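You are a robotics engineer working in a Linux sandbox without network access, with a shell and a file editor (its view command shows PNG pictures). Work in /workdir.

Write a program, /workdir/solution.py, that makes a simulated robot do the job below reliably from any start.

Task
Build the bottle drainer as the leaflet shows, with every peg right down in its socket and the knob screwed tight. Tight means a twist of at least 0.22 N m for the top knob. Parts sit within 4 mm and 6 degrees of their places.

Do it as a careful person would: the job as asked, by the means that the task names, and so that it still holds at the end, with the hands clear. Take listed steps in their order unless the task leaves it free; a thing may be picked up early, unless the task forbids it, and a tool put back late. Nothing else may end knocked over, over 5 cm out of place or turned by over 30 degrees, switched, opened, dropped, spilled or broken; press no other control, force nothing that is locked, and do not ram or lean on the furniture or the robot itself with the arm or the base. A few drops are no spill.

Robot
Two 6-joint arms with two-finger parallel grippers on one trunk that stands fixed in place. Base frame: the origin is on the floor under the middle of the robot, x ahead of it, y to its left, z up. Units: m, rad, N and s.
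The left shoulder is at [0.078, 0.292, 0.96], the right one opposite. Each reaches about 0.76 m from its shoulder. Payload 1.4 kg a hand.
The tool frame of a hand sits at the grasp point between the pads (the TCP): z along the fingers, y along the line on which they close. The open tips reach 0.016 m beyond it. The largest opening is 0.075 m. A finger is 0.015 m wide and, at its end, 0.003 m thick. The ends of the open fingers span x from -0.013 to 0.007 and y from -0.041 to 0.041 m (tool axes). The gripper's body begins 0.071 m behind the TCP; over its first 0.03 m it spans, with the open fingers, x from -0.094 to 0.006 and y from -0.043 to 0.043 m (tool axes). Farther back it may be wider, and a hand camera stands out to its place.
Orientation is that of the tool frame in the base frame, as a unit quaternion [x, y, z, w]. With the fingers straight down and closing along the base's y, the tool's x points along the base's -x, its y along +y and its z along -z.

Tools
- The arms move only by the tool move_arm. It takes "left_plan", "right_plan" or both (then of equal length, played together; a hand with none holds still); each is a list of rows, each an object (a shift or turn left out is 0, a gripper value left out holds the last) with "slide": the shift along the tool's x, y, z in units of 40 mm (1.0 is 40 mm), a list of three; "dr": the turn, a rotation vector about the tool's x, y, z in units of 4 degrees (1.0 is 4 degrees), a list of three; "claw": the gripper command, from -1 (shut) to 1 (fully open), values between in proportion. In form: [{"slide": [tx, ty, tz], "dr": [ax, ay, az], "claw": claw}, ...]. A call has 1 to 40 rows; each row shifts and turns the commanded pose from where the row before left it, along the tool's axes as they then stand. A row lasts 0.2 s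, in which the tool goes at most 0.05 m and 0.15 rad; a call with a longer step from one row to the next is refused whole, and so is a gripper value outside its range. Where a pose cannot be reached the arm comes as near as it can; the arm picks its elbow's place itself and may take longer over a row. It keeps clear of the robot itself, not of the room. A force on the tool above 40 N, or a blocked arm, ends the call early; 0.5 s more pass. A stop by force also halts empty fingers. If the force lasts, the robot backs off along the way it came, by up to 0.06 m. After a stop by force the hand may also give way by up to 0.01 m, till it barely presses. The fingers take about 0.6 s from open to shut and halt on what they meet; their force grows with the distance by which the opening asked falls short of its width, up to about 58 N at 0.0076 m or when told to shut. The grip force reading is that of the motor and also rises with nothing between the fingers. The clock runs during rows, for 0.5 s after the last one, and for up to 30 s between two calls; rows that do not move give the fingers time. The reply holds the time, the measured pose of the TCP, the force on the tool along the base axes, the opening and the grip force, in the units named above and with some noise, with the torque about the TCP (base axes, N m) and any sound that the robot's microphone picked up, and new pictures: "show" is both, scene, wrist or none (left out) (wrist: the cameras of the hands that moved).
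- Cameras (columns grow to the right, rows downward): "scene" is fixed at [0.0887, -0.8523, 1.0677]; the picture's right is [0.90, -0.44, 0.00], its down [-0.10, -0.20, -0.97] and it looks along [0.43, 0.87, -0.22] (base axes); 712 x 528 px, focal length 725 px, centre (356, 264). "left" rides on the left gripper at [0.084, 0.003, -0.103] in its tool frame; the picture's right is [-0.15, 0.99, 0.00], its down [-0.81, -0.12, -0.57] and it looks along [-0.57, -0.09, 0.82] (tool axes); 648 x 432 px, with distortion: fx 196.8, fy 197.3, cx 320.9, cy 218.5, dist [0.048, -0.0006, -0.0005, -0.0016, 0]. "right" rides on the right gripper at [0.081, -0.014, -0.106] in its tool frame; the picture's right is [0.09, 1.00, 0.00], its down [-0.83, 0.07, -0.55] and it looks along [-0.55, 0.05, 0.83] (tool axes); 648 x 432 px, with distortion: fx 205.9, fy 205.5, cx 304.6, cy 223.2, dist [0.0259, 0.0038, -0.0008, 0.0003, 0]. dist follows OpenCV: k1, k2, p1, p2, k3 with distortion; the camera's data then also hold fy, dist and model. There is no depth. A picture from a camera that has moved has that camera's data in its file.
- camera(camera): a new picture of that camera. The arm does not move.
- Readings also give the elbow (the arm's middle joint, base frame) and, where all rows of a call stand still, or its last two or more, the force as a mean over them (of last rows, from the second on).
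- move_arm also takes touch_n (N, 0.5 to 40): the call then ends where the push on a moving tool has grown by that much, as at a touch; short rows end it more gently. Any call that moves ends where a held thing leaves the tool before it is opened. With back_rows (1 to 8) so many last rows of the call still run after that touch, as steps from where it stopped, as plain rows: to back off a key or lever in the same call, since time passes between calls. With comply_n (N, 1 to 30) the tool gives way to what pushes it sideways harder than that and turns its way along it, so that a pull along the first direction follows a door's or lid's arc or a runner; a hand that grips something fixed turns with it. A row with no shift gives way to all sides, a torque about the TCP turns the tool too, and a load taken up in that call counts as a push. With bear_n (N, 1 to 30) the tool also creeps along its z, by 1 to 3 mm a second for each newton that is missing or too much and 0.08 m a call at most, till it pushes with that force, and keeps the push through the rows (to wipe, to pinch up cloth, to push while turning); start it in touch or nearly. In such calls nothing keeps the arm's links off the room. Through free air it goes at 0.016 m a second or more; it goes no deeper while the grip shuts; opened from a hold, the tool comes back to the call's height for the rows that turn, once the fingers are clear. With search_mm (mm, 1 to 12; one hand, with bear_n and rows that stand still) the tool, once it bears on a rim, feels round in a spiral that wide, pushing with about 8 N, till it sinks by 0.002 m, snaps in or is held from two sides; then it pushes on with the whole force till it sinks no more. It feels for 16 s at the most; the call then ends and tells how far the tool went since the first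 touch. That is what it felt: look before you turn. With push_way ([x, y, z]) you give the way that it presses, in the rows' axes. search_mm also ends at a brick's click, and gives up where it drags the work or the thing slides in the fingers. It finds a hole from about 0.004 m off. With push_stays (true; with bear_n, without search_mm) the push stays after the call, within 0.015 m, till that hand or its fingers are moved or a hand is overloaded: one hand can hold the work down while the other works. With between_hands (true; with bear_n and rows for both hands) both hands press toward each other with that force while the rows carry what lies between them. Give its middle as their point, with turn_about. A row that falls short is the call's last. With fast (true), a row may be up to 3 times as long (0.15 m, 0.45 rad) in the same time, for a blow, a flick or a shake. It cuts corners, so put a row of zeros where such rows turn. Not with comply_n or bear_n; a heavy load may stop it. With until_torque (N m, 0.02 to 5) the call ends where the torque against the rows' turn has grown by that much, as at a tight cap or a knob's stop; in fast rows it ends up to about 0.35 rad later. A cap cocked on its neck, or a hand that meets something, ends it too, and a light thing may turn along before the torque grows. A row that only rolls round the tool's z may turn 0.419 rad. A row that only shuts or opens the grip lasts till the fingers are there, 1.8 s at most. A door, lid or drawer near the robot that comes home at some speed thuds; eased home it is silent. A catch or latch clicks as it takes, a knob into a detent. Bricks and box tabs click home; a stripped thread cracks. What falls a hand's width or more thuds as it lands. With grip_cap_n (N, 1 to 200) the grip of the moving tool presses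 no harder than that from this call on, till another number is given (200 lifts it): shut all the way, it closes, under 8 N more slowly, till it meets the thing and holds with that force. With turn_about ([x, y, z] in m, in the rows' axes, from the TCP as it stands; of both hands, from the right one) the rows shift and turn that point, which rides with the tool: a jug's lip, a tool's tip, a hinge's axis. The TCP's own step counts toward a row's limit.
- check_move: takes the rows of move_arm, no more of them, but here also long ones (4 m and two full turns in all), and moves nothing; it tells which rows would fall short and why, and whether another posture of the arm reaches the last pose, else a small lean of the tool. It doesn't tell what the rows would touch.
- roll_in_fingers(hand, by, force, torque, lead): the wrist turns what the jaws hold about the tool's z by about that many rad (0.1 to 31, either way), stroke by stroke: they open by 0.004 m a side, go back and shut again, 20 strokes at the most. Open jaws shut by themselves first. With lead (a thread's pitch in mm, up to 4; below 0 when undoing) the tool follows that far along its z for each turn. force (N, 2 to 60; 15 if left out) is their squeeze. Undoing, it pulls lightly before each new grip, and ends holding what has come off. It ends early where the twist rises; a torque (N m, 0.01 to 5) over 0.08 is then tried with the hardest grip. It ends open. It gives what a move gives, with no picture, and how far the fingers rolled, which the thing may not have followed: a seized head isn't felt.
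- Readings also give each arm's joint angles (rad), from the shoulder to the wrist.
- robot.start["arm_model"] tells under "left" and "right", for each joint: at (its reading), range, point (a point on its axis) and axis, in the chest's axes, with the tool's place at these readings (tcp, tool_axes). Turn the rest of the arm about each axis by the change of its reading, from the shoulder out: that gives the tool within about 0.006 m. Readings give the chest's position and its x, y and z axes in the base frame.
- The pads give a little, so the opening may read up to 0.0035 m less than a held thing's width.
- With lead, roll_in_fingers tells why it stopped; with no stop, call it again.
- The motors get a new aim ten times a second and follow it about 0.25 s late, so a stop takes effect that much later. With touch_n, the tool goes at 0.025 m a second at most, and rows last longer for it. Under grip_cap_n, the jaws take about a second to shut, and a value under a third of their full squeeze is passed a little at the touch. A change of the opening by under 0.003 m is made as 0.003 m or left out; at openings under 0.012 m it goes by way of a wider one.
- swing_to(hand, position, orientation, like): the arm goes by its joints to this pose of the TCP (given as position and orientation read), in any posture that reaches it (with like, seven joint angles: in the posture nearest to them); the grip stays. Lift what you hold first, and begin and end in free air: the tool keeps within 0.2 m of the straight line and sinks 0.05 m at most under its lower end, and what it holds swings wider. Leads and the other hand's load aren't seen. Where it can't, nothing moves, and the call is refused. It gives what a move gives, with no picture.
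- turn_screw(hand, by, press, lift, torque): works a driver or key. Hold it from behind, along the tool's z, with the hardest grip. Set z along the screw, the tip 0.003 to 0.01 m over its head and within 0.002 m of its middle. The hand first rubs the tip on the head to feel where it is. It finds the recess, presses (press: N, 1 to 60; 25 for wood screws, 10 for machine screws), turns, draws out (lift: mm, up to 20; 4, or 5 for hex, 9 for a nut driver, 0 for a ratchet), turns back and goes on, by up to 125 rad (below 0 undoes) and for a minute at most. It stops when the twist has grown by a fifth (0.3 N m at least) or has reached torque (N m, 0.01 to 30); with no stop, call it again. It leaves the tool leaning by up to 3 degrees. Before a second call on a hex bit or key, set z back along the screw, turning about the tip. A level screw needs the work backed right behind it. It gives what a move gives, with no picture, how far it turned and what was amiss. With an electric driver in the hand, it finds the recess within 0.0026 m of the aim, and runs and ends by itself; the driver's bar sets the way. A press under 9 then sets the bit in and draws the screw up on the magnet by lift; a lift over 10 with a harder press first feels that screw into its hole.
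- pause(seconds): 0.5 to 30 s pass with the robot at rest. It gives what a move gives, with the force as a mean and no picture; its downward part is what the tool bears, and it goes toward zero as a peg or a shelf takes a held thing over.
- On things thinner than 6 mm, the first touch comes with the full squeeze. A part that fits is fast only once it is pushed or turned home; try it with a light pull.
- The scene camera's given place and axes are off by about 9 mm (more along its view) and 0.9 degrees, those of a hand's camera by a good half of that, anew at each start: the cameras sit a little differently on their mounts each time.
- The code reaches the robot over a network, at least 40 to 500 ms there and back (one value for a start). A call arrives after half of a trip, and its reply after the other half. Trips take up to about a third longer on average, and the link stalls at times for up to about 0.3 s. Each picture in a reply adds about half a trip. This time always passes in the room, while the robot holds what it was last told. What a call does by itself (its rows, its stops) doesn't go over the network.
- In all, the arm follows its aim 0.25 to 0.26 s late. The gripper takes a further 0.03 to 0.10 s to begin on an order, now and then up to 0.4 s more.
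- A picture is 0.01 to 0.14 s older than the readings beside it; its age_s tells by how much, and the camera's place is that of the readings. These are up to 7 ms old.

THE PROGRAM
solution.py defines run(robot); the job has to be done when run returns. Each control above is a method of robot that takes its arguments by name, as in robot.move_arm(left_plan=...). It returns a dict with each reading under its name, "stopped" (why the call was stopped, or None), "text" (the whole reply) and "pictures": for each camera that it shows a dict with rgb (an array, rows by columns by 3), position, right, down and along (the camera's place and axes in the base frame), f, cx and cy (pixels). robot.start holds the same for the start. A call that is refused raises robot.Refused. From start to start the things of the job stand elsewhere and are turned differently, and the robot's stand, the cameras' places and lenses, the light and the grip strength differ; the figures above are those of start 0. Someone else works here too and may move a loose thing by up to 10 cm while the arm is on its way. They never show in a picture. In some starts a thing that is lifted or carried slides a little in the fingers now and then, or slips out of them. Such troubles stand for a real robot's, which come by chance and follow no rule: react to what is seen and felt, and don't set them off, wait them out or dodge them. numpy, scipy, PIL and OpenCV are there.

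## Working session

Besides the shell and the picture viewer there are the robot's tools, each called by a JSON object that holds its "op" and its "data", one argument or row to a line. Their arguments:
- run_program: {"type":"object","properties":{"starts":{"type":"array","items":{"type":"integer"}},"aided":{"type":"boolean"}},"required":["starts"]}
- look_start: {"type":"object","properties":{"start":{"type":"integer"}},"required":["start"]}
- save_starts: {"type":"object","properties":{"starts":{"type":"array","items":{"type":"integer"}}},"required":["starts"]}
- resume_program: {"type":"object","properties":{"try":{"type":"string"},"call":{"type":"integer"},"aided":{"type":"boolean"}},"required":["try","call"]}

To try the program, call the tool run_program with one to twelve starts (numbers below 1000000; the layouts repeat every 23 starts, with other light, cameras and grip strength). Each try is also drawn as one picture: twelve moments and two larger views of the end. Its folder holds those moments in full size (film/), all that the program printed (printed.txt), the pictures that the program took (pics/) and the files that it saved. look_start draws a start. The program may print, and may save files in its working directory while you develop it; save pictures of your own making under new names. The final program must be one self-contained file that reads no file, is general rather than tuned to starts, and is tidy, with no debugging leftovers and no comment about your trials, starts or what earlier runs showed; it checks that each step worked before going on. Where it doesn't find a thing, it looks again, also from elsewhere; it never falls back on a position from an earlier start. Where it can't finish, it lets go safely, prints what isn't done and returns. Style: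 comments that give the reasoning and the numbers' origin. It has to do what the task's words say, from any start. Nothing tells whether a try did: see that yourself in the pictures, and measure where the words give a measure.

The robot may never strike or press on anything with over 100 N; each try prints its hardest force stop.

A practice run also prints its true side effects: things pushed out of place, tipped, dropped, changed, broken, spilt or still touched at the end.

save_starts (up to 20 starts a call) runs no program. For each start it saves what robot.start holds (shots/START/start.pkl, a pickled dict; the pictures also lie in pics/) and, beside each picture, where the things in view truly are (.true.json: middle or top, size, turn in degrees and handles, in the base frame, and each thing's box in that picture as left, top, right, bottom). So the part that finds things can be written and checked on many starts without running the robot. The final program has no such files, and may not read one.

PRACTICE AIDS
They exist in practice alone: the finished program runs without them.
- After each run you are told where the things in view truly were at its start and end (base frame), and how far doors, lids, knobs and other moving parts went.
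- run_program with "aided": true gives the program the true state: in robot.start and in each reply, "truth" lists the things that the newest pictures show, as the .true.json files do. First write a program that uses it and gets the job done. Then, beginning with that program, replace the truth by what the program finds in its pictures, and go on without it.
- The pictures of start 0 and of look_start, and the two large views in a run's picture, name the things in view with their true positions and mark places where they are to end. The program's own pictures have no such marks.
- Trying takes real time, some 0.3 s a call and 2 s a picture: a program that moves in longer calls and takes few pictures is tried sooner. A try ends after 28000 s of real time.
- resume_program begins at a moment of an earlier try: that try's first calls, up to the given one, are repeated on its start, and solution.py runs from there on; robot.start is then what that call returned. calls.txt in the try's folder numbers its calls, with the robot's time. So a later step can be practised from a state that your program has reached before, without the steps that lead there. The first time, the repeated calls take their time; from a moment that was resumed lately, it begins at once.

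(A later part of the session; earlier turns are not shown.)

```bash
cd /workdir && cat src/40_view.py src/50_kin.py
```

```text
# ---------------------------------------------------------------- fitting shapes to pictures

class Belief:
    """All that the cameras measure (arm errors, table, scale, poses), as one Gaussian."""

    def __init__(self):
        self.x, self.P = np.zeros(0), np.zeros((0, 0))

    def add(self, sigma, mean=0.0):
        at = slice(len(self.x), len(self.x) + len(sigma))
        self.x = np.r_[self.x, np.zeros(len(sigma)) + mean]
        self.P = block_diag(self.P, np.diag(np.square(sigma)))
        return at

    def forget(self, at, keep=0.0):
        self.x[at] *= keep
        self.P[at] *= keep
        self.P[:, at] *= keep

    def loosen(self, at, spread):
        self.P[at, at] += spread @ spread.T

    def save(self):
        return self.x.copy(), self.P.copy()

    def restore(self, saved):
        self.x, self.P = saved[0].copy(), saved[1].copy()


def sample(image, px):
    if not px.size:
        return np.zeros(px.shape[:-1] + image.shape[2:], image.dtype)
    flat = px.reshape(len(px), -1, 2).astype(np.float32)
    out = cv2.remap(image, flat, None, cv2.INTER_LINEAR)
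    return out.reshape(px.shape[:-1] + image.shape[2:])


class View:
    """A picture freed of lens distortion, with its colour gradients."""

    def __init__(self, picture, camera):
        rgb = np.ascontiguousarray(picture['rgb'], np.uint8)
        self.camera, self.size = camera, np.array(rgb.shape[1::-1])
        self.f, self.centre = picture['f'], np.array([picture['cx'], picture['cy']])
        ideal = np.array([[self.f, 0, self.centre[0]], [0, self.f, self.centre[1]], [0, 0, 1]])
        lens = ideal.copy()
        lens[1, 1] = picture.get('fy', self.f)
        source = cv2.initUndistortRectifyMap(lens, np.array(picture.get('dist', np.zeros(5)), float),
                                             None, ideal, tuple(self.size), cv2.CV_32FC2)[0]
        self.rgb = cv2.remap(rgb, source, None, cv2.INTER_CUBIC, borderMode=cv2.BORDER_REPLICATE)
        self.valid = np.all((source > 2) & (source < self.size - 3), axis=2)
        self.smooth = cv2.GaussianBlur(self.rgb.astype(np.float32), (0, 0), 0.6)
        self.gx = cv2.Scharr(self.smooth, -1, 1, 0) / 32
        self.gy = cv2.Scharr(self.smooth, -1, 0, 1) / 32
        self.grain = max(0.8, float(np.percentile(norm(self.gx[::3, ::3]), 45)))
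        self.fields = {}

    def project(self, X):
        return self.centre + self.f * X[..., :2] / np.maximum(X[..., 2:], 1e-3)

    def inside(self, px):
        ok = np.all((px > 2) & (px < self.size - 3), axis=-1)
        at = np.where(ok[..., None], px, 0).astype(int)
        return ok & self.valid[at[..., 1], at[..., 0]]

    def agreement(self, px, normal, blur):
        """How well the picture's edges at these pixels run across these normals: -1 to 1."""
        if blur not in self.fields:
            xx, yy, xy = ((a * b).sum(2) for a, b in
                          ((self.gx, self.gx), (self.gy, self.gy), (self.gx, self.gy)))
            field = np.dstack([xx - yy, 2 * xy]) / (xx + yy + (4 * self.grain) ** 2)[..., None]
            self.fields[blur] = cv2.GaussianBlur(field, (0, 0), blur) * self.valid[..., None]
        nx, ny = normal[..., 0], normal[..., 1]
        found = sample(self.fields[blur], px)
        return found[..., 0] * (nx * nx - ny * ny) + found[..., 1] * 2 * nx * ny

    def edges_near(self, px, normal, dark, reach):
        """The picture's edges across each point: their offsets in pixels and how clear they are."""
        offsets = np.arange(-reach - 1, reach + 1.1, 0.5)
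        at = np.clip(px[:, None] + offsets[:, None] * normal[:, None], 1, self.size - 2)
        gx, gy = sample(self.gx, at), sample(self.gy, at)
        nx, ny = normal.T[:, :, None, None]
        slope = gx * nx + gy * ny
        across, along = norm(slope), norm(gx * ny - gy * nx)[:, 1:-1]
        a, b, c = across[:, :-2], across[:, 1:-1], across[:, 2:]
        peak = (b > a) & (b >= c) & (~dark[:, None] | (slope.sum(2)[:, 1:-1] > 0))
        clarity = peak * b ** 2 / (b ** 2 + 4 * along ** 2 + (2.5 * self.grain) ** 2)
        # A weak ripple beside a strong edge is that edge's halo or shadow.
        clarity *= np.minimum(1, 2 * b / (cv2.dilate(b, np.ones((1, 11), np.uint8)) + 1e-6))
        return offsets[1:-1] + 0.25 * peak * (c - a) / np.maximum(2 * b - a - c, 1e-6), clarity


class Outline:
    """The edge points that some bodies should show in a view, and how each moves with its body."""

    def __init__(self, view, bodies, hiders):
        to_camera = inv(view.camera.pose())
        poses = [to_camera @ body.pose() for body in bodies]
        solids = {h: h.shape.placed(to_camera @ h.pose(), h.halo) for h in [*hiders, *bodies]}
        columns, self.whole = [], np.zeros(len(bodies))
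        for k, (body, T) in enumerate(zip(bodies, poses)):
            X, tangent, out, tag, facing = body.shape.edges(inv(T)[:3, 3])
            X = apply(T, X)
            px = view.project(X)
            step = view.project(X + body.shape.spacing * tangent @ T[:3, :3].T) - px
            # Points less than three pixels apart share their blur and count for less.
            weight = np.minimum(norm(step) / 3, 1)
            self.whole[k] = weight[facing].sum()
            i = np.flatnonzero(facing & (X[:, 2] > 0.02) & view.inside(px))
            # Its own solids are shrunk, or they would hide the points that lie on them.
            i = i[~hidden(X[i], merge({**solids, body: body.shape.placed(T, -0.4 * MM)}.values()))]
            normal = unit(step[i] @ [[0, 1], [-1, 0]])
            outward = view.project(X[i] + MM * out[i] @ T[:3, :3].T) - px[i]
            normal *= np.where((normal * outward).sum(1) < 0, -1, 1)[:, None]
            columns.append((X[i], px[i], normal, weight[i], tag[i] == DARK, np.full(len(i), k)))
        X, self.px, self.normal, self.weight, self.dark, self.owner = map(np.concatenate, zip(*columns))
        # Each body has seven unknowns: a twist about the camera, and how far blur swells its outline.
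        n = len(X)
        by_shift = np.concatenate([np.tile(view.f * np.eye(2), (n, 1, 1)),
                                   (view.centre - self.px)[..., None]], axis=2) / X[:, 2, None, None]
        flow = np.zeros((n, 2, len(bodies), 7))
        flow[np.arange(n), :, self.owner] = np.concatenate(
            [by_shift, np.cross(X[:, None], by_shift), self.normal[..., None]], axis=2)
        self.flow = flow.reshape(n, 2, 7 * len(bodies))
        self.across = np.einsum('nij,ni->nj', self.flow, self.normal)
        self.seen = self.total(1)

    def total(self, values):
        return np.bincount(self.owner, self.weight * values, len(self.whole))


class Fit:
    """Corrects the belief until the bodies' edges lie on the picture's (a robust Kalman update).

    Afterwards seen tells how much edge each body should show and support how much of it is there.
    """

    NOISE = 0.7     # pixels; wider than the scatter of an edge, since neighbours err together
    SLOP = np.r_[mm(0.15, 0.15, 0.3), 0.0006, 0.0006, 0.0006, 0.25]     # errors shared by a whole body

    def __init__(self, belief, view, bodies, hiders, span=35):
        prior, slop = belief.x.copy(), np.tile(self.SLOP, len(bodies)) ** 2
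        self.bodies, self.hits = bodies, np.zeros(len(bodies))
        own = np.zeros(len(slop))
        for reach in (None, 5, 3, 2):
            line = Outline(view, bodies, hiders)
            if line.seen.sum() < 3:
                belief.x = prior
                break
            H = self.coupling(view.camera, bodies)
            S = H @ belief.P @ H.T + np.diag(slop)
            if reach is None:
                belief.x = prior + belief.P @ H.T @ np.linalg.solve(S, self.scan(view, line, S, span))
                continue
            offsets, clarity = view.edges_near(line.px, line.normal, line.dark, reach)
            mean, twists = H @ (prior - belief.x), own
            for spread in np.array([0.6, 0.5, 0.4, 0.35, 0.35]) * reach:
                found, trust = self.match(offsets, clarity, line.across @ twists, spread)
                JW = line.across.T * line.weight * trust / max(self.NOISE, 0.5 * spread) ** 2
                information = JW @ line.across
                gain = inv(np.eye(len(S)) + information @ S)
                pull = gain @ (JW @ (found - line.across @ mean))
                twists = mean + S @ pull
            belief.x, own = prior + belief.P @ H.T @ pull, slop * pull
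        else:
            P = belief.P - belief.P @ H.T @ gain @ information @ H @ belief.P
            belief.P = (P + P.T) / 2
            self.hits = line.total(self.match(offsets, clarity, line.across @ twists, 0.8)[1])
        self.seen, self.whole = line.seen, line.whole
        self.support = self.hits / np.maximum(self.seen, 4)
        self.score = self.hits.sum() / max(self.seen.sum(), 4)

    @staticmethod
    def coupling(camera, bodies):
        """How each body's twist about the camera depends on the belief."""
        T = camera.pose()
        # A change of scale about the camera itself doesn't show, so only its shift is left.
        A = np.vstack([np.c_[adjoint(inv(T)), np.r_[T[:3, 3] @ T[:3, :3], 0, 0, 0]], np.zeros(7)])
        motion = camera.motion()
        return np.vstack([A @ (body.motion() - motion) for body in bodies])

    @staticmethod
    def match(offsets, clarity, expected, spread):
        trust = clarity * np.exp(-0.5 * ((offsets - expected[:, None]) / spread) ** 2)
        best = np.arange(len(trust)), trust.argmax(1)
        return offsets[best], trust[best]

    @staticmethod
    def scan(view, line, S, span):
        """Tries a grid over the least certain ways in which the outline can move; gives the best twists."""
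        i = np.searchsorted(np.cumsum(line.weight), (np.arange(200) + 0.5) / 200 * line.weight.sum())
        root = np.linalg.cholesky(S)
        modes = root @ np.linalg.svd(line.across[i] @ root, full_matrices=False)[2][:4].T
        flow = line.flow[i] @ modes
        sigma = np.percentile(np.abs(line.across[i] @ modes), 85, axis=0) + 1e-6
        step = 2.0
        while np.prod(1 + 2 * (np.minimum(3 * sigma, span) // step)) > 9000:
            step += 0.5
        grid = np.array(list(itertools.product(*(np.arange(-k, k + 1) for k in np.minimum(3 * sigma, span) // step))))
        grid *= step / sigma
        if len(grid) == 1:
            return np.zeros(len(S))
        px = line.px[i] + (grid @ flow.reshape(-1, 4).T).reshape(len(grid), -1, 2)
        score = view.agreement(px, line.normal[i], 0.6 * step).mean(1) - 0.002 * norm(grid) ** 2
        return modes @ grid[score.argmax()]


# ---------------------------------------------------------------- arm kinematics
# Lengths and joint ranges are those of robot.start["arm_model"]. side is -1 for the left arm and
# +1 for the right one, which mirrors it. The functions take one posture or a whole array of them.

LOW = np.array([-2.583, -1.536, 0.42, -1.536, 0.035, -2.059])   # a straighter elbow can lock
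HIGH = np.array([3.019, 2.059, 3.054, 1.536, 3.107, 2.059])
UPPER_ARM, FOREARM, WRIST, CRANK = 0.264, 0.2522, 0.074, 0.2402
TOOL = np.array([0.044, 0, 0.1663])
LEVER = np.array([0.6, 0.6, 0.5, 0.25, 0.2, 0.15])      # about how far each joint is from the hand
STIFFNESS = np.array([80, 80, 80, 10, 10, 10])          # N m/rad: the torque read per rad of lag


def shoulder(side):
    return np.array([0.06, -0.3 * side, 0.96])


def hinge(axis, angle, at=(0, 0, 0)):
    T = np.empty(np.shape(angle) + (4, 4))
    T[...] = shift(at)
    i, k = (axis + 1) % 3, (axis + 2) % 3
    T[..., i, i] = T[..., k, k] = np.cos(angle)
    T[..., k, i] = np.sin(angle)
    T[..., i, k] = -T[..., k, i]
    return T


def frames(side, q):
    """The poses of the six links and of the tool."""
    q = np.moveaxis(np.asarray(q), -1, 0)
    steps = (hinge(2, side * q[0], shoulder(side)), hinge(1, q[1], 0.02 * EX),
             hinge(1, q[2] - CRANK, UPPER_ARM * EZ), hinge(1, q[3] + CRANK, FOREARM * EZ),
             hinge(0, side * (q[4] - np.pi / 2), WRIST * EZ), hinge(2, side * q[5]), shift(TOOL))
    return list(itertools.accumulate(steps, np.matmul))


def fk(side, q):
    return frames(side, q)[6]


def ik(side, T):
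    """Joint angles for a tool pose; NaN where it is out of reach."""
    R = T[..., :3, :3]
    W = T[..., :3, 3] - R @ TOOL - shoulder(side)
    heading = np.arctan2(W[..., 1], W[..., 0])
    M = hinge(2, -heading)[..., :3, :3] @ R
    pitch = np.arctan2(M[..., 0, 2], M[..., 2, 2]) % (2 * np.pi)
    r = norm(W[..., :2]) - 0.02 - WRIST * np.sin(pitch)
    z = W[..., 2] - WRIST * np.cos(pitch)
    with np.errstate(invalid='ignore'):
        bend = np.arccos((r * r + z * z - UPPER_ARM ** 2 - FOREARM ** 2) / (2 * UPPER_ARM * FOREARM))
    lean = np.arctan2(r, z) - np.arctan2(FOREARM * np.sin(bend), UPPER_ARM + FOREARM * np.cos(bend))
    return np.stack([side * heading, lean, bend + CRANK, pitch - lean - bend - CRANK,
                     np.pi / 2 - side * np.arcsin(np.clip(M[..., 1, 2], -1, 1)),
                     side * np.arctan2(M[..., 1, 0], M[..., 1, 1])], axis=-1)


def leeway(q):
    """How far the posture is from the nearest joint limit; negative beyond it or out of reach."""
    return np.nan_to_num(np.minimum(q - LOW, HIGH - q).min(-1), nan=-1.0)


def screws(side, F):
    """The twist (shift at the base's origin, then turn) of each joint, as columns."""
    axes = np.array([sign * T[:3, k] for T, k, sign in zip(F, (2, 1, 1, 1, 0, 2), (side, 1, 1, 1, side, side))])
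    return np.vstack([np.cross([T[:3, 3] for T in F[:6]], axes).T, axes.T])


def weight_torques(side, F):
    """The torque of the arm's own weight about each joint, from rough masses of a light arm."""
    masses = ((1.4, (0, 0, 0.13)), (1.0, (0, 0, 0.125)), (0.46, (-0.04, 0, 0.06)),
              (0.4, (0, 0, 0.01)), (0.7, (0, 0, 0.07)))
    S, torques = screws(side, F), np.zeros(6)
    for link, (mass, centre) in enumerate(masses, 1):
        weight = -9.81 * mass * EZ
        torques[:link + 1] += np.r_[weight, np.cross(apply(F[link], centre), weight)] @ S[:, :link + 1]
    return torques


# ---------------------------------------------------------------- clearances

def link_shape(a, b, r):
    s = Shape()
    s.beads(a, b, r)
    s.rod(r, -r, norm(b - a) + r, pose(swing(EZ, b - a), a), sides=8)
    return s


LINKS = {1: link_shape(mm(0, 0, 170), mm(0, 0, 264), 0.048),        # upper arm
         2: link_shape(mm(-50, 0, 30), mm(0, 0, 252), 0.042),       # forearm
         3: link_shape(mm(-45, 0, 30), mm(-55, 0, 74), 0.038)}      # wrist motor


def body_shape():
    """The shelf that carries both arms, and the mast behind it."""
    s = Shape()
    s.box((-0.11, -0.46, 0.80), (0.165, 0.46, 0.885))
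    s.box((-0.12, -0.05, 0.80), (0.0, 0.05, 1.8))
    for side in (-1, 1):
        s.rod(0.06, -0.1, 0.05, shift(shoulder(side)))
    return s


BODY = body_shape().placed(np.eye(4))


def carry(T, balls):
    """Balls moved by one pose or by each of an array of poses."""
    X = balls[:, :3] @ np.swapaxes(T[..., :3, :3], -1, -2) + T[..., None, :3, 3]
    return np.concatenate([X, np.broadcast_to(balls[:, 3:], X.shape[:-1] + (1,))], axis=-1)


def distances(A, B):
    """Gaps between each ball of A (any leading shape) and each of B."""
    a, b = A[..., :3], B[:, :3]
    squared = (a * a).sum(-1)[..., None] + (b * b).sum(-1) - 2 * a @ b.T
    return np.sqrt(np.maximum(squared, 0)) - A[..., 3:] - B[:, 3]


def gaps(balls, solids, enough):
    """For each ball its gap to the nearest solid, up to enough."""
    planes, bounds = solids
    flat = balls.reshape(-1, 4)
    out = np.full(len(flat), enough)
    for first in range(0, len(flat), 4000):
        part = flat[first:first + 4000]
        i, k = np.nonzero(distances(part, bounds) < enough)
        beyond = (planes[k, :, :3] @ part[i, :3, None])[..., 0] + planes[k, :, 3]
        np.minimum.at(out, first + i, beyond.max(1, initial=-1) - part[i, 3])
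    return out.reshape(balls.shape[:-1])
```

```bash
cd /workdir && cat src/55_bodies.py src/60_scene.py dev/lib.py dev/dbg.py dev/e1.py
```

```text
# ---------------------------------------------------------------- what the belief describes
# Each body has pose(), and motion(): how that pose depends on the belief, as seven rows (shift at
# the base's origin, turn, change of scale about that origin).

class Table:
    def __init__(self, belief):
        # First guesses only (a usual table, parts of nominal size); the pictures give both.
        self.belief, self.at, self.scale_at = belief, belief.add([0.025], 0.72), belief.add([0.05], 1.0)

    @property
    def height(self):
        return self.belief.x[self.at][0]

    @property
    def scale(self):
        return self.belief.x[self.scale_at][0]

    def pose(self):
        return shift(self.height * EZ)

    def motion(self):
        M = np.zeros((7, len(self.belief.x)))
        M[2, self.at] = 1
        return M


def spread(across, along, tilt, yaw):
    """Standard deviations of a pose: mm across and along z, degrees of tilt and about z."""
    return np.r_[mm(across, across, along), np.array([tilt, tilt, yaw]) * DEG]


class Thing:
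    """A part that stands on the table, sits on another part or is held by a hand: its parent."""

    halo = 0.5 * MM

    def __init__(self, table, name):
        self.table, self.belief, self.name, self.shape = table, table.belief, name, SHAPES[name]
        self.at, self.parent, self.local = self.belief.add(np.zeros(6)), None, np.eye(4)

    def put(self, parent, local, sigma, pivot=None):
        self.parent, self.local = parent, local
        self.belief.forget(self.at)
        self.loosen(sigma, pivot)

    def loosen(self, sigma, pivot=None):
        """Adds doubt, in the parent's axes; the turns are about the pivot, or about its own foot."""
        arm = np.zeros(3) if pivot is None else pivot - self.in_parent()[:3, 3]
        self.belief.loosen(self.at, adjoint(shift(arm)) * sigma)

    @property
    def base(self):
        """The table or the hand that bears it in the end; None while it isn't found."""
        return self.parent.base if isinstance(self.parent, Thing) else self.parent

    def rides_on(self, other):
        return self is other or isinstance(self.parent, Thing) and self.parent.rides_on(other)

    def in_parent(self):
        x = self.belief.x[self.at]
        return pose(rot(x[3:]) @ self.local[:3, :3], self.local[:3, 3] + x[:3])

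    def pose(self):
        T = self.parent.pose() @ self.in_parent()
        return T if isinstance(self.parent, Thing) else T @ zoom(self.table.scale)

    def motion(self):
        M, foot = self.parent.motion(), self.pose()[:3, 3]
        M[:6, self.at] = adjoint(pose(rigid(self.parent.pose())[:3, :3], foot))
        if not isinstance(self.parent, Thing):
            M[:, self.table.scale_at.start] = np.r_[-foot, 0, 0, 0, 1] / self.table.scale
        return M


class Hand:
    """Where a hand truly is: its motors' angles plus the errors that the pictures reveal.

    The sizes of these errors come from fitting this model to pictures taken in many postures.
    """

    FLEX = np.array([0, 0.86, 0.4, 5.5, 14, 0]) * 1e-3      # rad per N m of the arm's own weight
    PLAY = np.array([2.4, 0.7, 0.2, 0.3, 0.7, 0.8]) * 1e-3  # rad that a link trails its motor
    WOBBLE = np.array([0.8, 1.0, 1.0, 1.8, 1.8, 1.8]) * 1e-3    # what is left, changing with the posture
    halo = 3 * MM

    def __init__(self, belief, side):
        self.belief, self.side = belief, side
        self.offsets = belief.add([0.006, 0.008, 0.008, 0.04, 0.02, 0.04])
        self.footing = belief.add([0.008, 0.003, 0.003, 0.005, 0.008, 0], [0, 0, 0, 0, -0.015, 0])
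        self.wobble = belief.add(self.WOBBLE)
        self.motors, self.drive, self.gap = np.zeros(6), np.zeros(6), OPEN
        self.sag, self.known = np.zeros(6), (None, None)

    def moved(self, motors, drive):
        """Takes new motor angles, and the way (-1 to 1) in which each motor leans on its link."""
        keep = 0.97 * np.exp(-np.abs(motors - self.motors).sum() / 0.8)
        self.belief.forget(self.wobble, keep)
        self.belief.loosen(self.wobble, np.diag(self.WOBBLE) * np.sqrt(1 - keep ** 2))
        self.motors, self.drive, self.sag = motors, drive, self.flex(motors)

    def flex(self, q):
        return self.FLEX * weight_torques(self.side, frames(self.side, q))

    @property
    def shape(self):
        return hand_shape(int(round(self.gap / MM)))

    @property
    def error(self):
        return self.belief.x[self.offsets] + self.belief.x[self.wobble]

    @property
    def q(self):
        return self.motors + self.error + self.sag - self.PLAY * self.drive

    def stand(self):
        at = shift(shoulder(self.side))
        return at @ nudge(self.belief.x[self.footing]) @ inv(at)

    def frames(self, q=None):
        if q is not None:
            stand = self.stand()
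            return [stand @ T for T in frames(self.side, q)]
        key = self.q.tobytes() + self.belief.x[self.footing].tobytes()
        if self.known[0] != key:
            self.known = key, self.frames(self.q)
        return self.known[1]

    def pose(self):
        return self.frames()[6]

    def solve(self, T):
        return ik(self.side, inv(self.stand()) @ T)

    def leeway(self, q):
        return leeway(q - self.error - self.sag)

    def motion(self):
        M = np.zeros((7, len(self.belief.x)))
        M[:6, self.offsets] = M[:6, self.wobble] = screws(self.side, self.frames())
        M[:6, self.footing] = adjoint(shift(shoulder(self.side)))
        return M


class Limb:
    """A shape that rides on a link of an arm."""

    halo = 0.0

    def __init__(self, hand, link, shape):
        self.hand, self.link, self.shape, self.motion = hand, link, shape, hand.motion

    def pose(self):
        return self.hand.frames()[self.link]


class Camera:
    """A hand's camera; it sits some millimetres and tenths of a degree off its stated place."""

    def __init__(self, hand, picture):
        self.hand, self.at = hand, hand.belief.add([0.003, 0.003, 0.005, 0.005, 0.005, 0.005])
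        axes = Rotation.from_matrix(np.array([picture[k] for k in ('right', 'down', 'along')]).T)
        self.mount = inv(fk(hand.side, hand.motors)) @ pose(axes.as_matrix(), picture['position'])
        # Its housing, and the bar that carries it from the gripper's motor.
        lens, root = self.mount[:3, 3], mm(-14, 0, -110)
        housing = lens - 12 * MM * self.mount[:3, 2]
        self.shape = Shape()
        self.shape.box(housing - 18 * MM, housing + 18 * MM)
        self.shape.solid([p + mm(0, y, z) for p in (root, housing) for y in (-9, 9) for z in (-9, 9)])
        self.shape.beads(root, housing, 9 * MM)
        self.shape.beads(housing, housing, 24 * MM)

    def pose(self):
        return self.hand.pose() @ self.mount @ nudge(self.hand.belief.x[self.at])

    def motion(self):
        M = self.hand.motion()
        M[:6, self.at] = adjoint(self.pose())
        return M


# ---------------------------------------------------------------- finding and following things

WORK_REACH = 0.82       # no part farther than this from both shoulders can be taken
STANDING = spread(60, 0.15, 0.05, 12)       # on the table, anywhere near
IN_RACK = spread(0.3, 0.3, 0.5, 0)


def colour_masks(view, grey):
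    """Which pixels have which material's colour, judged against the grey of the table.

    Taking ratios to the table removes the camera's colour cast and the strength of the light.
    """
    r, g, b = np.moveaxis(np.log((view.smooth + 10) / (grey + 10)), 2, 0)
    light, warm = (r + g + b) / 3, r - b
    plain = (np.abs(warm) < 0.3) & (np.abs(r - g) < 0.2) & (np.abs(b - g) < 0.25)
    wood = (warm > 0.22) & (r - g > 0.03) & (r - g < 0.6) & (g - b > 0.1)
    return {'red hub': r - g > 0.65, 'green hub': (g - r > 0.22) & (g - b > 0.12),
            'dish': plain & (light > 0.35), 'knob': plain & (light < -0.45),
            'rack': wood & (light > -1.0), 'peg': wood & (light > -0.4), 'spacer': wood & (light > -0.5),
            'table': plain & (np.abs(warm) < 0.18) & (light > -0.7) & (light < 0.3)}


def templates(name):
    """The ways a thing may stand, each with points inside it and points on the table around it."""
    ring = Shape.ring(12)
    if name == 'dish':
        return [(np.eye(4), np.vstack([0.05 * ring, 0.095 * ring]) + 0.02 * EZ, 0.14 * ring + 0.02 * EZ)]
    if name == 'rack':
        top = np.array([mm(x, y, 28) for x in (0, -36, 36) for y in (0, -56, -28, 28, 56)])
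        around = np.clip(ring * 0.12, mm(-62, -82, 0), mm(62, 82, 0)) + 0.014 * EZ
        return [(T, apply(T, top), apply(T, around)) for T in hinge(2, np.arange(0, 180, 15) * DEG)]
    core = SHAPES[name].balls[:, :3]
    if name in MOUTHS:
        return [(T, apply(T, core), 0.07 * ring + 0.02 * EZ) for T in hinge(2, np.arange(0, 60, 15) * DEG)]
    core = np.vstack([core, *(p + 0.009 * ring[::3] for p in core)])
    return [(np.eye(4), core, 0.034 * ring + 0.015 * EZ)]


class Scene:
    """The things of the job and where they are believed to be."""

    def __init__(self):
        self.belief = Belief()
        self.table = Table(self.belief)
        names = ['dish', 'green hub', 'red hub', 'spacer', 'knob'] + ['rack'] * 2 + ['peg'] * 12
        self.things = [Thing(self.table, name) for name in names]
        self.dish, self.green, self.red, self.spacer, self.knob = self.things[:5]
        self.racks, self.pegs = self.things[5:7], self.things[7:]
        for k, peg in enumerate(self.pegs):
            peg.put(self.racks[k // 6], RACK_HOLES[k % 6], IN_RACK)
        self.cameras = []
        x, y = np.mgrid[0.17:0.88:0.006, -0.72:0.72:0.006].reshape(2, -1)
        self.cells = np.c_[x, y, 0 * x][np.hypot(x - 0.06, np.abs(y) - 0.3) < WORK_REACH]

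    def known(self):
        return [t for t in self.things if t.base]

    def group(self, thing):
        return [t for t in self.things if t.rides_on(thing)]

    def hiders(self, view):
        """All that can block a camera's view."""
        other = next(c for c in self.cameras if c is not view.camera)
        limbs = [Limb(other.hand, k, shape) for k, shape in [*LINKS.items(), (6, other.shape)]]
        return [view.camera.hand, other.hand, *limbs, *self.known()]

    def fit(self, view, things, span=35):
        return Fit(self.belief, view, things, self.hiders(view), span)

    def in_view(self, view, things):
        if not things:
            return []
        return [t for t, seen in zip(things, Outline(view, things, self.hiders(view)).seen) if seen > 3]

    def follow(self, view, skip=()):
        """Corrects the belief by a picture; gives for each thing that should show how much of it does."""
        things = self.in_view(view, [t for t in self.known() if t not in skip])
        if not things:
            return {}
        before = self.belief.save()
        fit = self.fit(view, things)
        report = dict(zip(things, zip(fit.hits, fit.seen)))
        # What isn't where it should be must not pull the rest off.
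        there = [t for t in things if self.support(report, self.root(t)) > 0.33 and self.support(report, t) > 0.25]
        if len(there) < len(things):
            self.belief.restore(before)
            if there:
                fit = self.fit(view, there)
                report.update(zip(there, zip(fit.hits, fit.seen)))
        if fit.score < 0.4:
            self.belief.restore(before)
        return report

    @staticmethod
    def root(thing):
        return Scene.root(thing.parent) if isinstance(thing.parent, Thing) else thing

    def support(self, report, thing):
        hits, seen = np.sum([report.get(t, (0, 0)) for t in self.group(thing)], axis=0)
        return hits / max(seen, 4)

    def unexplained(self, view, skip):
        """Colour masks of the picture, and a mask of what no hand and no known thing covers."""
        to_camera = inv(view.camera.pose())
        px = np.mgrid[0:view.size[0]:3, 0:view.size[1]:3].T + 1.0
        rays = np.dstack([(px - view.centre) / view.f, np.ones(px.shape[:2])])
        solids = merge(h.shape.placed(to_camera @ h.pose(), 3 * MM) for h in self.hiders(view) if h not in skip)
        free = ~hidden(2 * rays.reshape(-1, 3), solids).reshape(px.shape[:2])
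        free = cv2.resize(free.astype(np.uint8), tuple(view.size), interpolation=cv2.INTER_NEAREST) & view.valid
        cells = self.cells[::7]
        cells = cells[(np.abs(cells[:, 0] - 0.55) < 0.22) & (np.abs(cells[:, 1]) < 0.55)]
        px = view.project(apply(to_camera @ self.table.pose(), cells))
        px = px[sample(free, px) > 0]
        grey = np.median(sample(view.smooth, px) if len(px) > 20 else view.smooth.reshape(-1, 3), axis=0)
        return colour_masks(view, grey), free

    def candidates(self, view, name, masks, free, ways):
        """The places where the colours suggest such a thing, best first."""
        to_camera = inv(view.camera.pose()) @ self.table.pose()
        layers = (np.dstack([masks[name], masks['table'], free]) & free[..., None]).astype(np.float32)

        def share(cells, points):
            return sample(layers, view.project(apply(to_camera, cells[:, None] + points))).mean(1).T

        found = []
        for T, core, around in ways:
            cells = self.cells[share(self.cells, core[::len(core) // 4])[0] > 0.35]
            (inner, _, shown), (outer, table, open_) = share(cells, core), share(cells, around)
            score = inner / np.maximum(shown, 0.7) - outer / np.maximum(open_, 0.3) - (table < 0.15)
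            while len(score) and score.max() > 0.4:
                best = cells[score.argmax()]
                found.append((score.max(), shift(best) @ T))
                score[norm(cells - best) < 0.06] = 0
        return sorted(found, key=lambda f: -f[0])

    def find(self, view, thing, masks, free, ways=None):
        """Searches a picture for a thing by its colour, and accepts it if its outline fits there too."""
        group, before, was = self.group(thing), self.belief.save(), (thing.parent, thing.local)
        best, need = None, 0.36 if thing.name in MOUTHS else 0.48
        for colour, T in self.candidates(view, thing.name, masks, free, ways or templates(thing.name))[:6]:
            thing.put(self.table, T, STANDING)
            fit = self.fit(view, group, span=12 if thing is self.dish else 7)
            merit = fit.score + 0.2 * colour
            shown = fit.seen.sum() > max(10, 0.5 * Outline(view, group, []).seen.sum(), 0.3 * fit.whole.sum())
            log('   cand', thing.name, T[:2, 3], round(colour, 2), round(fit.score, 2), fit.seen.sum().round(), shown)
            if shown and fit.score > need and (best is None or merit > best[0]):
                best = merit, T, self.belief.save()
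            self.belief.restore(before)
        thing.parent, thing.local = was
        if best:
            thing.parent, thing.local = self.table, best[1]
            self.belief.restore(best[2])
        return bool(best)

    def search(self, view, wanted):
        """Looks for these things in a picture, the large ones first; gives those that it finds."""
        found, masks = [], None
        for thing in sorted(wanted, key=lambda t: list(SHAPES).index(t.name)):
            masks = masks or self.unexplained(view, [t for t in self.things if self.root(t) in wanted
                                                     and self.root(t) not in found])
            if self.find(view, thing, *masks):
                found.append(thing)
                masks = None
        return found


import glob,sys,pickle,json,time
for f in sorted(glob.glob('/workdir/src/[0-9]*.py')): exec(compile(open(f).read(),f,'exec'))
from ld import *
np.set_printoptions(suppress=True,linewidth=200,precision=3)
def truth(s):
    th={}
    for s2 in (s%23,s%23+23):
      for f in glob.glob(f'/workdir/shots/{s2}/pics/000_*.true.json'):
        for t in json.load(open(f))['things']: th.setdefault((t['name'],tuple(np.round(t['centre'][:2],3))),t)
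      if len(th)>=16: break
    return list(th.values())
def layout(s):
    T=truth(s);d=[t for t in T if 'dish' in t['name']][0];sc=(d['size'][0]+d['size'][2])/.435;zt=d['foot_top_z'][0]
    L={}
    for t in T:
        n={'drip dish':'dish','wooden spacer':'spacer','top knob':'knob'}.get(t['name'],t['name'])
        if n in SHAPES: L[n]=pose(rot(EZ*t['yaw']*DEG),t['centre'][:2]+[zt])
    Q=np.array([t['centre'] for t in T if 'drainer peg' in t['name']])
    for sg in(1,-1):
        q=Q[Q[:,1]*sg>0][:,:2]
        u,s_,vt=np.linalg.svd(q-q.mean(0));L['rack%d'%sg]=pose(rot(EZ*np.arctan2(vt[1,1],vt[1,0])),[*q.mean(0),zt])
    return L,sc,zt
exec(open('/workdir/dev/dbg.py').read())
def truth(s):
    th={}
    for f in glob.glob(f'/workdir/shots/{s}/pics/000_*.true.json'):
        for t in json.load(open(f))['things']: th[(t['name'],tuple(t['centre']))]=t
    return list(th.values())
# development only: printing and overlays
np.set_printoptions(suppress=True, linewidth=200, precision=3)
VERBOSE = [True]
def log(*a):
    if VERBOSE[0]: print(*a)
def overlay(scene, view, k=1.5, text=''):
    im = cv2.resize((255*(view.rgb/255.)**.8).astype(np.uint8), None, fx=k, fy=k, interpolation=cv2.INTER_CUBIC)
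    if scene.known():
        o = Outline(view, scene.known(), scene.hiders(view))
        if len(o.px):
            tr = Fit.match(*view.edges_near(o.px, o.normal, o.dark, 2), np.zeros(len(o.px)), .9)[1]
            keep = np.diff(np.r_[0, np.cumsum(o.weight)//1]) > 0
            for p, t in zip(o.px[keep], tr[keep]):
                q = ((p+.5)*k-.5)*8
                cv2.circle(im, (int(q[0]), int(q[1])), 6, (0, 255, 255) if t > .35 else (255, 0, 255), -1, cv2.LINE_AA, 3)
    cv2.putText(im, str(text), (5, im.shape[0]-10), 0, 0.7, (255, 255, 0), 2)
    return im
from lib import *
run=sys.argv[1];L,sc,zt=layout(int(run.split('start')[1]))
S=Scene();PP=[p for p in pics(run) if p[1]!='scene'];H={};C={}
qof=lambda r,h:np.delete(r[h+'_joint angles'],2)
for tag,c,p,e in PP[:2]:
    H[c]=Hand(S.belief,{'left':-1,'right':1}[c]);H[c].moved(qof(e['r'],c),np.zeros(6));C[c]=Camera(H[c],p);S.cameras.append(C[c])
ims=[]
for i,(tag,c,p,e) in enumerate(PP):
    t0=time.time()
    for h in H: H[h].moved(qof(e['r'],h),np.tanh((e['q']-qof(e['r'],h))/.001) if h==c and 'q' in e else np.zeros(6))
    v=View(p,C[c])
    if i<2: print('fingers',Fit(S.belief,v,[Limb(H[c],6,finger_outline(OPEN))],[]).score)
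    T0=H[c].pose();rep=S.follow(v);E=inv(T0)@H[c].pose();t1=time.time()
    want=[t for t in S.things[:7] if not t.base]
    f=S.search(v,want) if want else []
    print(i,tag,c,'%.2f %.2f'%(t1-t0,time.time()-t1),'dz %.1f ds %.3f'%((S.table.height-zt)*1e3,S.table.scale-sc),(E[:3,3]*1e3).round(1),(rotvec(E)*1e3).round(0),' '.join('%s %.2f'%(t.name[:3],S.support(rep,t)) for t in S.things[:7] if t in rep),[t.name for t in f])
    if i<6: ims.append(overlay(S,v,1,i))
for t in S.things[:7]:
    if t.base:
        T=t.pose();n=t.name if t.name!='rack' else 'rack%d'%np.sign(T[1,3])
        print(n,T[:2,3],*(((T-L[n])[:2,3]*1e3,wrap(rotvec(rigid(T)@inv(L[n]))[2]/DEG,60)) if n in L else ()))
mont(ims,3,'a.jpg')
```

```bash
cd /workdir && cat solution.py dev/ld.py dev/kin.py; ls runs/006_start2 | head -30; ls runs/006_start2/pics | wc -l
```

```text
import numpy as np, pickle, time
from scipy.spatial.transform import Rotation as Rot
SIDE={'left':-1.,'right':1.}
QLO=np.array([-2.58309,-1.53589,0.03491,-1.53589,0.03491,-2.05949]);QHI=np.array([3.01942,2.05949,3.05433,1.53589,3.10669,2.05949])
DOWN=np.diag([-1.,1,-1])
def rot(v): return Rot.from_rotvec(v).as_matrix()
def rz(a): return rot([0,0,np.radians(a)])
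def ry(a): return rot([0,np.radians(a),0])
def rx(a): return rot([np.radians(a),0,0])
def fk(h,q):
    s=SIDE[h];a=s*q[0];th=q[1]+q[2]+q[3]
    R=rot([0,0,a])@rot([0,th,0])@rot([s*(q[4]-np.pi/2),0,0])@rot([0,0,s*q[5]])
    an=np.array([q[1],q[1]+q[2]-0.2402,th]);L=np.array([.264,.2522,.074])
    r=0.02+L@np.sin(an);z=0.96+L@np.cos(an)
    return np.array([0.06+r*np.cos(a),-s*0.3+r*np.sin(a),z])+R@[.044,0,.1663],R
def ik(h,p,R,m=0.02):
    s=SIDE[h];W=p-R@[.044,0,.1663]-[0.06,-s*0.3,0.96]
    a=np.arctan2(W[1],W[0]);M=rot([0,0,-a])@R
    b=-np.arcsin(M[1,2]);th=np.arctan2(M[0,2],M[2,2])%(2*np.pi);c=np.arctan2(M[1,0],M[1,1])
    r=np.hypot(W[0],W[1])-0.02-0.074*np.sin(th);z=W[2]-0.074*np.cos(th)
    ce=(r*r+z*z-.264**2-.2522**2)/(2*.264*.2522)
    if abs(ce)>1: return None
    e=np.arccos(ce);q2=np.arctan2(r,z)-np.arctan2(.2522*np.sin(e),.264+.2522*np.cos(e))
    q=np.array([s*a,q2,e+0.2402,th-q2-e-0.2402,np.pi/2+s*b,s*c])
    return q if np.all(q>QLO+m) and np.all(q<QHI-m) else None
LOG=[]
def qof(r,h): return np.delete(np.array(r[h+'_joint angles']),2)
class Arm:
    def __init__(s,robot,h):
        s.r=robot;s.h=h;s.last=robot.start;s.q=qof(robot.start,h)
    def rows(s,path,claw=None):
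        out=[];p,R=fk(s.h,s.q)
        for q in path:
            p1,R1=fk(s.h,q)
            row={'slide':(R.T@(p1-p)/0.04).tolist(),'dr':(np.degrees(Rot.from_matrix(R.T@R1).as_rotvec())/4).tolist()}
            if claw is not None: row['claw']=claw
            out.append(row);p,R=p1,R1
        return out
    def play(s,path,claw=None,tag='',quiet=False,**kw):
        t=time.time()
        for i in range(0,len(path),40):
            r=s.r.move_arm(**{s.h+'_plan':s.rows(path[i:i+40],claw)},**kw);s.q=path[i:i+40][-1]
            if r['stopped']: break
        s.last=r
        s.report(r,tag,t,quiet)
        return r
    def report(s,r,tag,t=0,quiet=False):
        p,R=fk(s.h,s.q)
        if not quiet: print(tag,s.h,'t',r['time'],'cmd',p.round(3),'err',((r[s.h+'_position']-p)*1e3).round(1),'dq',((qof(r,s.h)-s.q)*1e3).round().astype(int),'F',r[s.h+'_ft_force'],'gap',r[s.h+'_finger_gap'],r[s.h+'_grip_force'],r['stopped'])
        LOG.append(dict(tag=tag,h=s.h,q=s.q,r=r))
    def joint(s,q,step=0.07,hold=0,**kw):
        n=max(1,int(np.ceil(np.abs((q-s.q)*[1,1,1,.7,.7,.6]).sum()/step/1.4)))
        while True:
            path=[s.q+(q-s.q)*(i+1)/n for i in range(n)]
            rs=s.rows(path)
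            if max(np.linalg.norm(r['slide']) for r in rs)<1.1 and max(np.linalg.norm(r['dr']) for r in rs)<2.0: break
            n+=1
        return s.play(path+[q]*hold,**kw)
    def go(s,p,R,**kw):
        q=ik(s.h,np.array(p,float),R)
        if q is None: print('no ik',kw.get('tag'));return None
        return s.joint(q,**kw)
    def line(s,p,R=None,step=0.02,hold=0,**kw):
        p0,R0=fk(s.h,s.q);R=R0 if R is None else R
        rv=Rot.from_matrix(R0.T@R).as_rotvec();p=np.array(p,float)
        n=max(1,int(np.ceil(max(np.linalg.norm(p-p0)/step,np.linalg.norm(rv)/0.1))))
        path=[ik(s.h,p0+(p-p0)*(i+1)/n,R0@rot(rv*(i+1)/n)) for i in range(n)]
        if any(q is None for q in path): print('no line',kw.get('tag'));return None
        return s.play(path+[path[-1]]*hold,**kw)
    def snap(s,tag='',cam=None):
        r=s.r.camera(camera=cam or s.h)
        LOG.append(dict(tag=tag,h=s.h,q=s.q,r={**s.last,**r}))
        return r
def save():
    pickle.dump(LOG,open('log.pkl','wb'))
def run(robot):
    A={h:Arm(robot,h) for h in SIDE}
    def play(paths,tag,claw=None,**kw):
        pl={}
        for h in paths:
            pl[h+'_plan']=A[h].rows(paths[h],claw)
        try: r=robot.move_arm(**pl,**kw)
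        except robot.Refused as e: print(tag,e);return
        for h in paths: A[h].q=paths[h][-1]
        r.pop('truth',None)
        LOG.append(dict(tag=tag,Q={h:a.q for h,a in A.items()},r=r))
        if 'out of reach' in r['text'] or r['stopped']: print(tag,r['text'][:200])
    def both(Q,tag,n=1,hold=0,**kw):
        play({h:[A[h].q+(Q[h]-A[h].q)*(i+1)/n for i in range(n)]+[Q[h]]*hold for h in Q},tag,**kw)
    def swing(h,q):
        p,R=fk(h,q)
        try: r=robot.swing_to(hand=h,position=p.tolist(),orientation=Rot.from_matrix(R).as_quat().tolist(),like=np.insert(q,2,0).tolist())
        except robot.Refused as e: print('swing',e);return
        print(r['text'][:80]);A[h].q=q
        LOG.append(dict(tag='swing',Q={h:a.q for h,a in A.items()},r=r))
    zt=[t for t in robot.start['truth'] if 'dish' in t['name']][0]['foot_top_z'][0]
    try:
        R={'left':rz(-15)@ry(-45)@DOWN,'right':rz(30)@ry(-30)@DOWN};p={'left':np.array([.55,.2,.95]),'right':np.array([.5,-.2,.93])}
        ax={'left':np.array([0,0,1.]),'right':np.array([-.4,-.4,.82])}
        at=lambda d:{h:ik(h,p[h]+d*ax[h],R[h]) for h in A}
        both(at(0),'go',20,1,claw=-1)
        for n in(2,5,15):
            for k in range(6):
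                both(at(.03),'up',2);both(at(0),'dn%d'%n,n)
        for amp in(1,1.5):
            for k in range(6):
                Q=at(.001*k)
                play({h:[Q[h]+amp*np.array([.005,.017,-.006,-.009,.008,.008])*s for s in(1.5,-1.4,1.3,-1.2,1.1,-1,.9,-.8,0)] for h in A},'dith%g'%amp)
        swing('left',at(.05)['left']);swing('left',qof(LOG[-1]['r'],'left'))
        for k in range(2): both(at(.03),'up',2);both(at(0),'dn5',5)
        R={'left':rz(30)@ry(-40)@DOWN,'right':rz(-5)@rx(-20)@ry(-25)@DOWN};p={'left':np.array([.52,.5,zt]),'right':np.array([.45,-.5,zt])};ax['right']=ax['left']
        both(at(.22),'go',20);both(at(.04),'go',10)
        for d in(.03,.02,.01,0,-.01,-.02,-.03,-.04,-.06,-.08,-.06,-.04,-.02,0,.02,.04): both(at(d),'z%d'%(d*1e3),2,3)
        both({'left':at(-.06)['left']},'touch',20,touch_n=4)
        swing('left',at(.06)['left'])
        both(at(.09),'up',3);both(at(.06),'dn',3)
    finally: save()
import pickle,numpy as np,cv2,glob
def pics(run):
    out=[]
    for e in pickle.load(open(f'/workdir/runs/{run}/log.pkl','rb')):
        for c,p in (e['r'].get('pictures') or {}).items(): out.append((e['tag'],c,p,e))
    return out
def proj(p,X):
    X=np.atleast_2d(X)-p['position'];x=X@p['right']/(X@p['along']);y=X@p['down']/(X@p['along'])
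    k=p.get('dist',np.zeros(5));r=x*x+y*y;g=1+k[0]*r+k[1]*r*r
    return np.c_[p['cx']+p['f']*(x*g+2*k[2]*x*y+k[3]*(r+2*x*x)),p['cy']+p.get('fy',p['f'])*(y*g+k[2]*(r+2*y*y)+2*k[3]*x*y)]
def mont(ims,n,fn):
    h=max(i.shape[0] for i in ims);w=max(i.shape[1] for i in ims)
    ims=[cv2.copyMakeBorder(i,0,h-i.shape[0],0,w-i.shape[1],0) for i in ims]
    while len(ims)%n: ims.append(np.zeros_like(ims[0]))
    cv2.imwrite('/workdir/dev/'+fn,np.vstack([np.hstack(ims[i:i+n]) for i in range(0,len(ims),n)])[:,:,::-1])
def lab(im,t):
    im=np.ascontiguousarray(im).copy();cv2.putText(im,str(t),(5,20),0,0.6,(255,255,0),2);return im
def crop(im,c,r,n=480,gam=0.7,grid=0):
    k=n/2/r
    M=np.float32([[k,0,n/2-c[0]*k],[0,k,n/2-c[1]*k]])
    o=cv2.warpAffine(im,M,(n,n),flags=cv2.INTER_CUBIC)
    o=(255*(o/255.)**gam).astype(np.uint8)
    if grid:
        for ax in (0,1):
            for g in range(int((c[ax]-r)//grid+1)*grid,int(c[ax]+r),grid):
                t=int(round((g-c[ax])*k+n/2))
                cv2.putText(o,str(g),(t+2,12) if ax==0 else (2,t-2),0,0.4,(255,0,0),1)
                if ax==0: o[::4,t%n]=(0,200,255)
                else: o[t%n,::4]=(0,200,255)
    return o
S=lambda s,c='scene':cv2.imread(f'/workdir/shots/{s}/pics/000_{c}.png')[:,:,::-1]
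import numpy as np, pickle, time
from scipy.spatial.transform import Rotation as Rot
SIDE={'left':-1.,'right':1.}
QLO=np.array([-2.58309,-1.53589,0.03491,-1.53589,0.03491,-2.05949]);QHI=np.array([3.01942,2.05949,3.05433,1.53589,3.10669,2.05949])
DOWN=np.diag([-1.,1,-1])
def rot(v): return Rot.from_rotvec(v).as_matrix()
def rz(a): return rot([0,0,np.radians(a)])
def ry(a): return rot([0,np.radians(a),0])
def rx(a): return rot([np.radians(a),0,0])
def fk(h,q):
    s=SIDE[h];a=s*q[0];th=q[1]+q[2]+q[3]
    R=rot([0,0,a])@rot([0,th,0])@rot([s*(q[4]-np.pi/2),0,0])@rot([0,0,s*q[5]])
    an=np.array([q[1],q[1]+q[2]-0.2402,th]);L=np.array([.264,.2522,.074])
    r=0.02+L@np.sin(an);z=0.96+L@np.cos(an)
    return np.array([0.06+r*np.cos(a),-s*0.3+r*np.sin(a),z])+R@[.044,0,.1663],R
def ik(h,p,R,m=0.02):
    s=SIDE[h];W=p-R@[.044,0,.1663]-[0.06,-s*0.3,0.96]
    a=np.arctan2(W[1],W[0]);M=rot([0,0,-a])@R
    b=-np.arcsin(M[1,2]);th=np.arctan2(M[0,2],M[2,2])%(2*np.pi);c=np.arctan2(M[1,0],M[1,1])
    r=np.hypot(W[0],W[1])-0.02-0.074*np.sin(th);z=W[2]-0.074*np.cos(th)
    ce=(r*r+z*z-.264**2-.2522**2)/(2*.264*.2522)
    if abs(ce)>1: return None
    e=np.arccos(ce);q2=np.arctan2(r,z)-np.arctan2(.2522*np.sin(e),.264+.2522*np.cos(e))
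    q=np.array([s*a,q2,e+0.2402,th-q2-e-0.2402,np.pi/2+s*b,s*c])
    return q if np.all(q>QLO+m) and np.all(q<QHI-m) else None
LOG=[]
def qof(r,h): return np.delete(np.array(r[h+'_joint angles']),2)
class Arm:
    def __init__(s,robot,h):
        s.r=robot;s.h=h;s.last=robot.start;s.q=qof(robot.start,h)
    def rows(s,path,claw=None):
        out=[];p,R=fk(s.h,s.q)
        for q in path:
            p1,R1=fk(s.h,q)
            row={'slide':(R.T@(p1-p)/0.04).tolist(),'dr':(np.degrees(Rot.from_matrix(R.T@R1).as_rotvec())/4).tolist()}
            if claw is not None: row['claw']=claw
            out.append(row);p,R=p1,R1
        return out
    def play(s,path,claw=None,tag='',quiet=False,**kw):
        t=time.time()
        for i in range(0,len(path),40):
            r=s.r.move_arm(**{s.h+'_plan':s.rows(path[i:i+40],claw)},**kw);s.q=path[i:i+40][-1]
            if r['stopped']: break
        s.last=r
        s.report(r,tag,t,quiet)
        return r
    def report(s,r,tag,t=0,quiet=False):
        p,R=fk(s.h,s.q)
        if not quiet: print(tag,s.h,'t',r['time'],'cmd',p.round(3),'err',((r[s.h+'_position']-p)*1e3).round(1),'dq',((qof(r,s.h)-s.q)*1e3).round().astype(int),'F',r[s.h+'_ft_force'],'gap',r[s.h+'_finger_gap'],r[s.h+'_grip_force'],r['stopped'])
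        LOG.append(dict(tag=tag,h=s.h,q=s.q,r=r))
    def joint(s,q,step=0.07,hold=0,**kw):
        n=max(1,int(np.ceil(np.abs((q-s.q)*[1,1,1,.7,.7,.6]).sum()/step/1.4)))
        while True:
            path=[s.q+(q-s.q)*(i+1)/n for i in range(n)]
            rs=s.rows(path)
            if max(np.linalg.norm(r['slide']) for r in rs)<1.1 and max(np.linalg.norm(r['dr']) for r in rs)<2.0: break
            n+=1
        return s.play(path+[q]*hold,**kw)
    def go(s,p,R,**kw):
        q=ik(s.h,np.array(p,float),R)
        if q is None: print('no ik',kw.get('tag'));return None
        return s.joint(q,**kw)
    def line(s,p,R=None,step=0.02,hold=0,**kw):
        p0,R0=fk(s.h,s.q);R=R0 if R is None else R
        rv=Rot.from_matrix(R0.T@R).as_rotvec();p=np.array(p,float)
        n=max(1,int(np.ceil(max(np.linalg.norm(p-p0)/step,np.linalg.norm(rv)/0.1))))
        path=[ik(s.h,p0+(p-p0)*(i+1)/n,R0@rot(rv*(i+1)/n)) for i in range(n)]
        if any(q is None for q in path): print('no line',kw.get('tag'));return None
        return s.play(path+[path[-1]]*hold,**kw)
    def snap(s,tag='',cam=None):
        r=s.r.camera(camera=cam or s.h)
        LOG.append(dict(tag=tag,h=s.h,q=s.q,r={**s.last,**r}))
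        return r
def save():
    pickle.dump(LOG,open('log.pkl','wb'))
calls.txt
film
film.png
log.pkl
pics
printed.txt
solution.py
128
```

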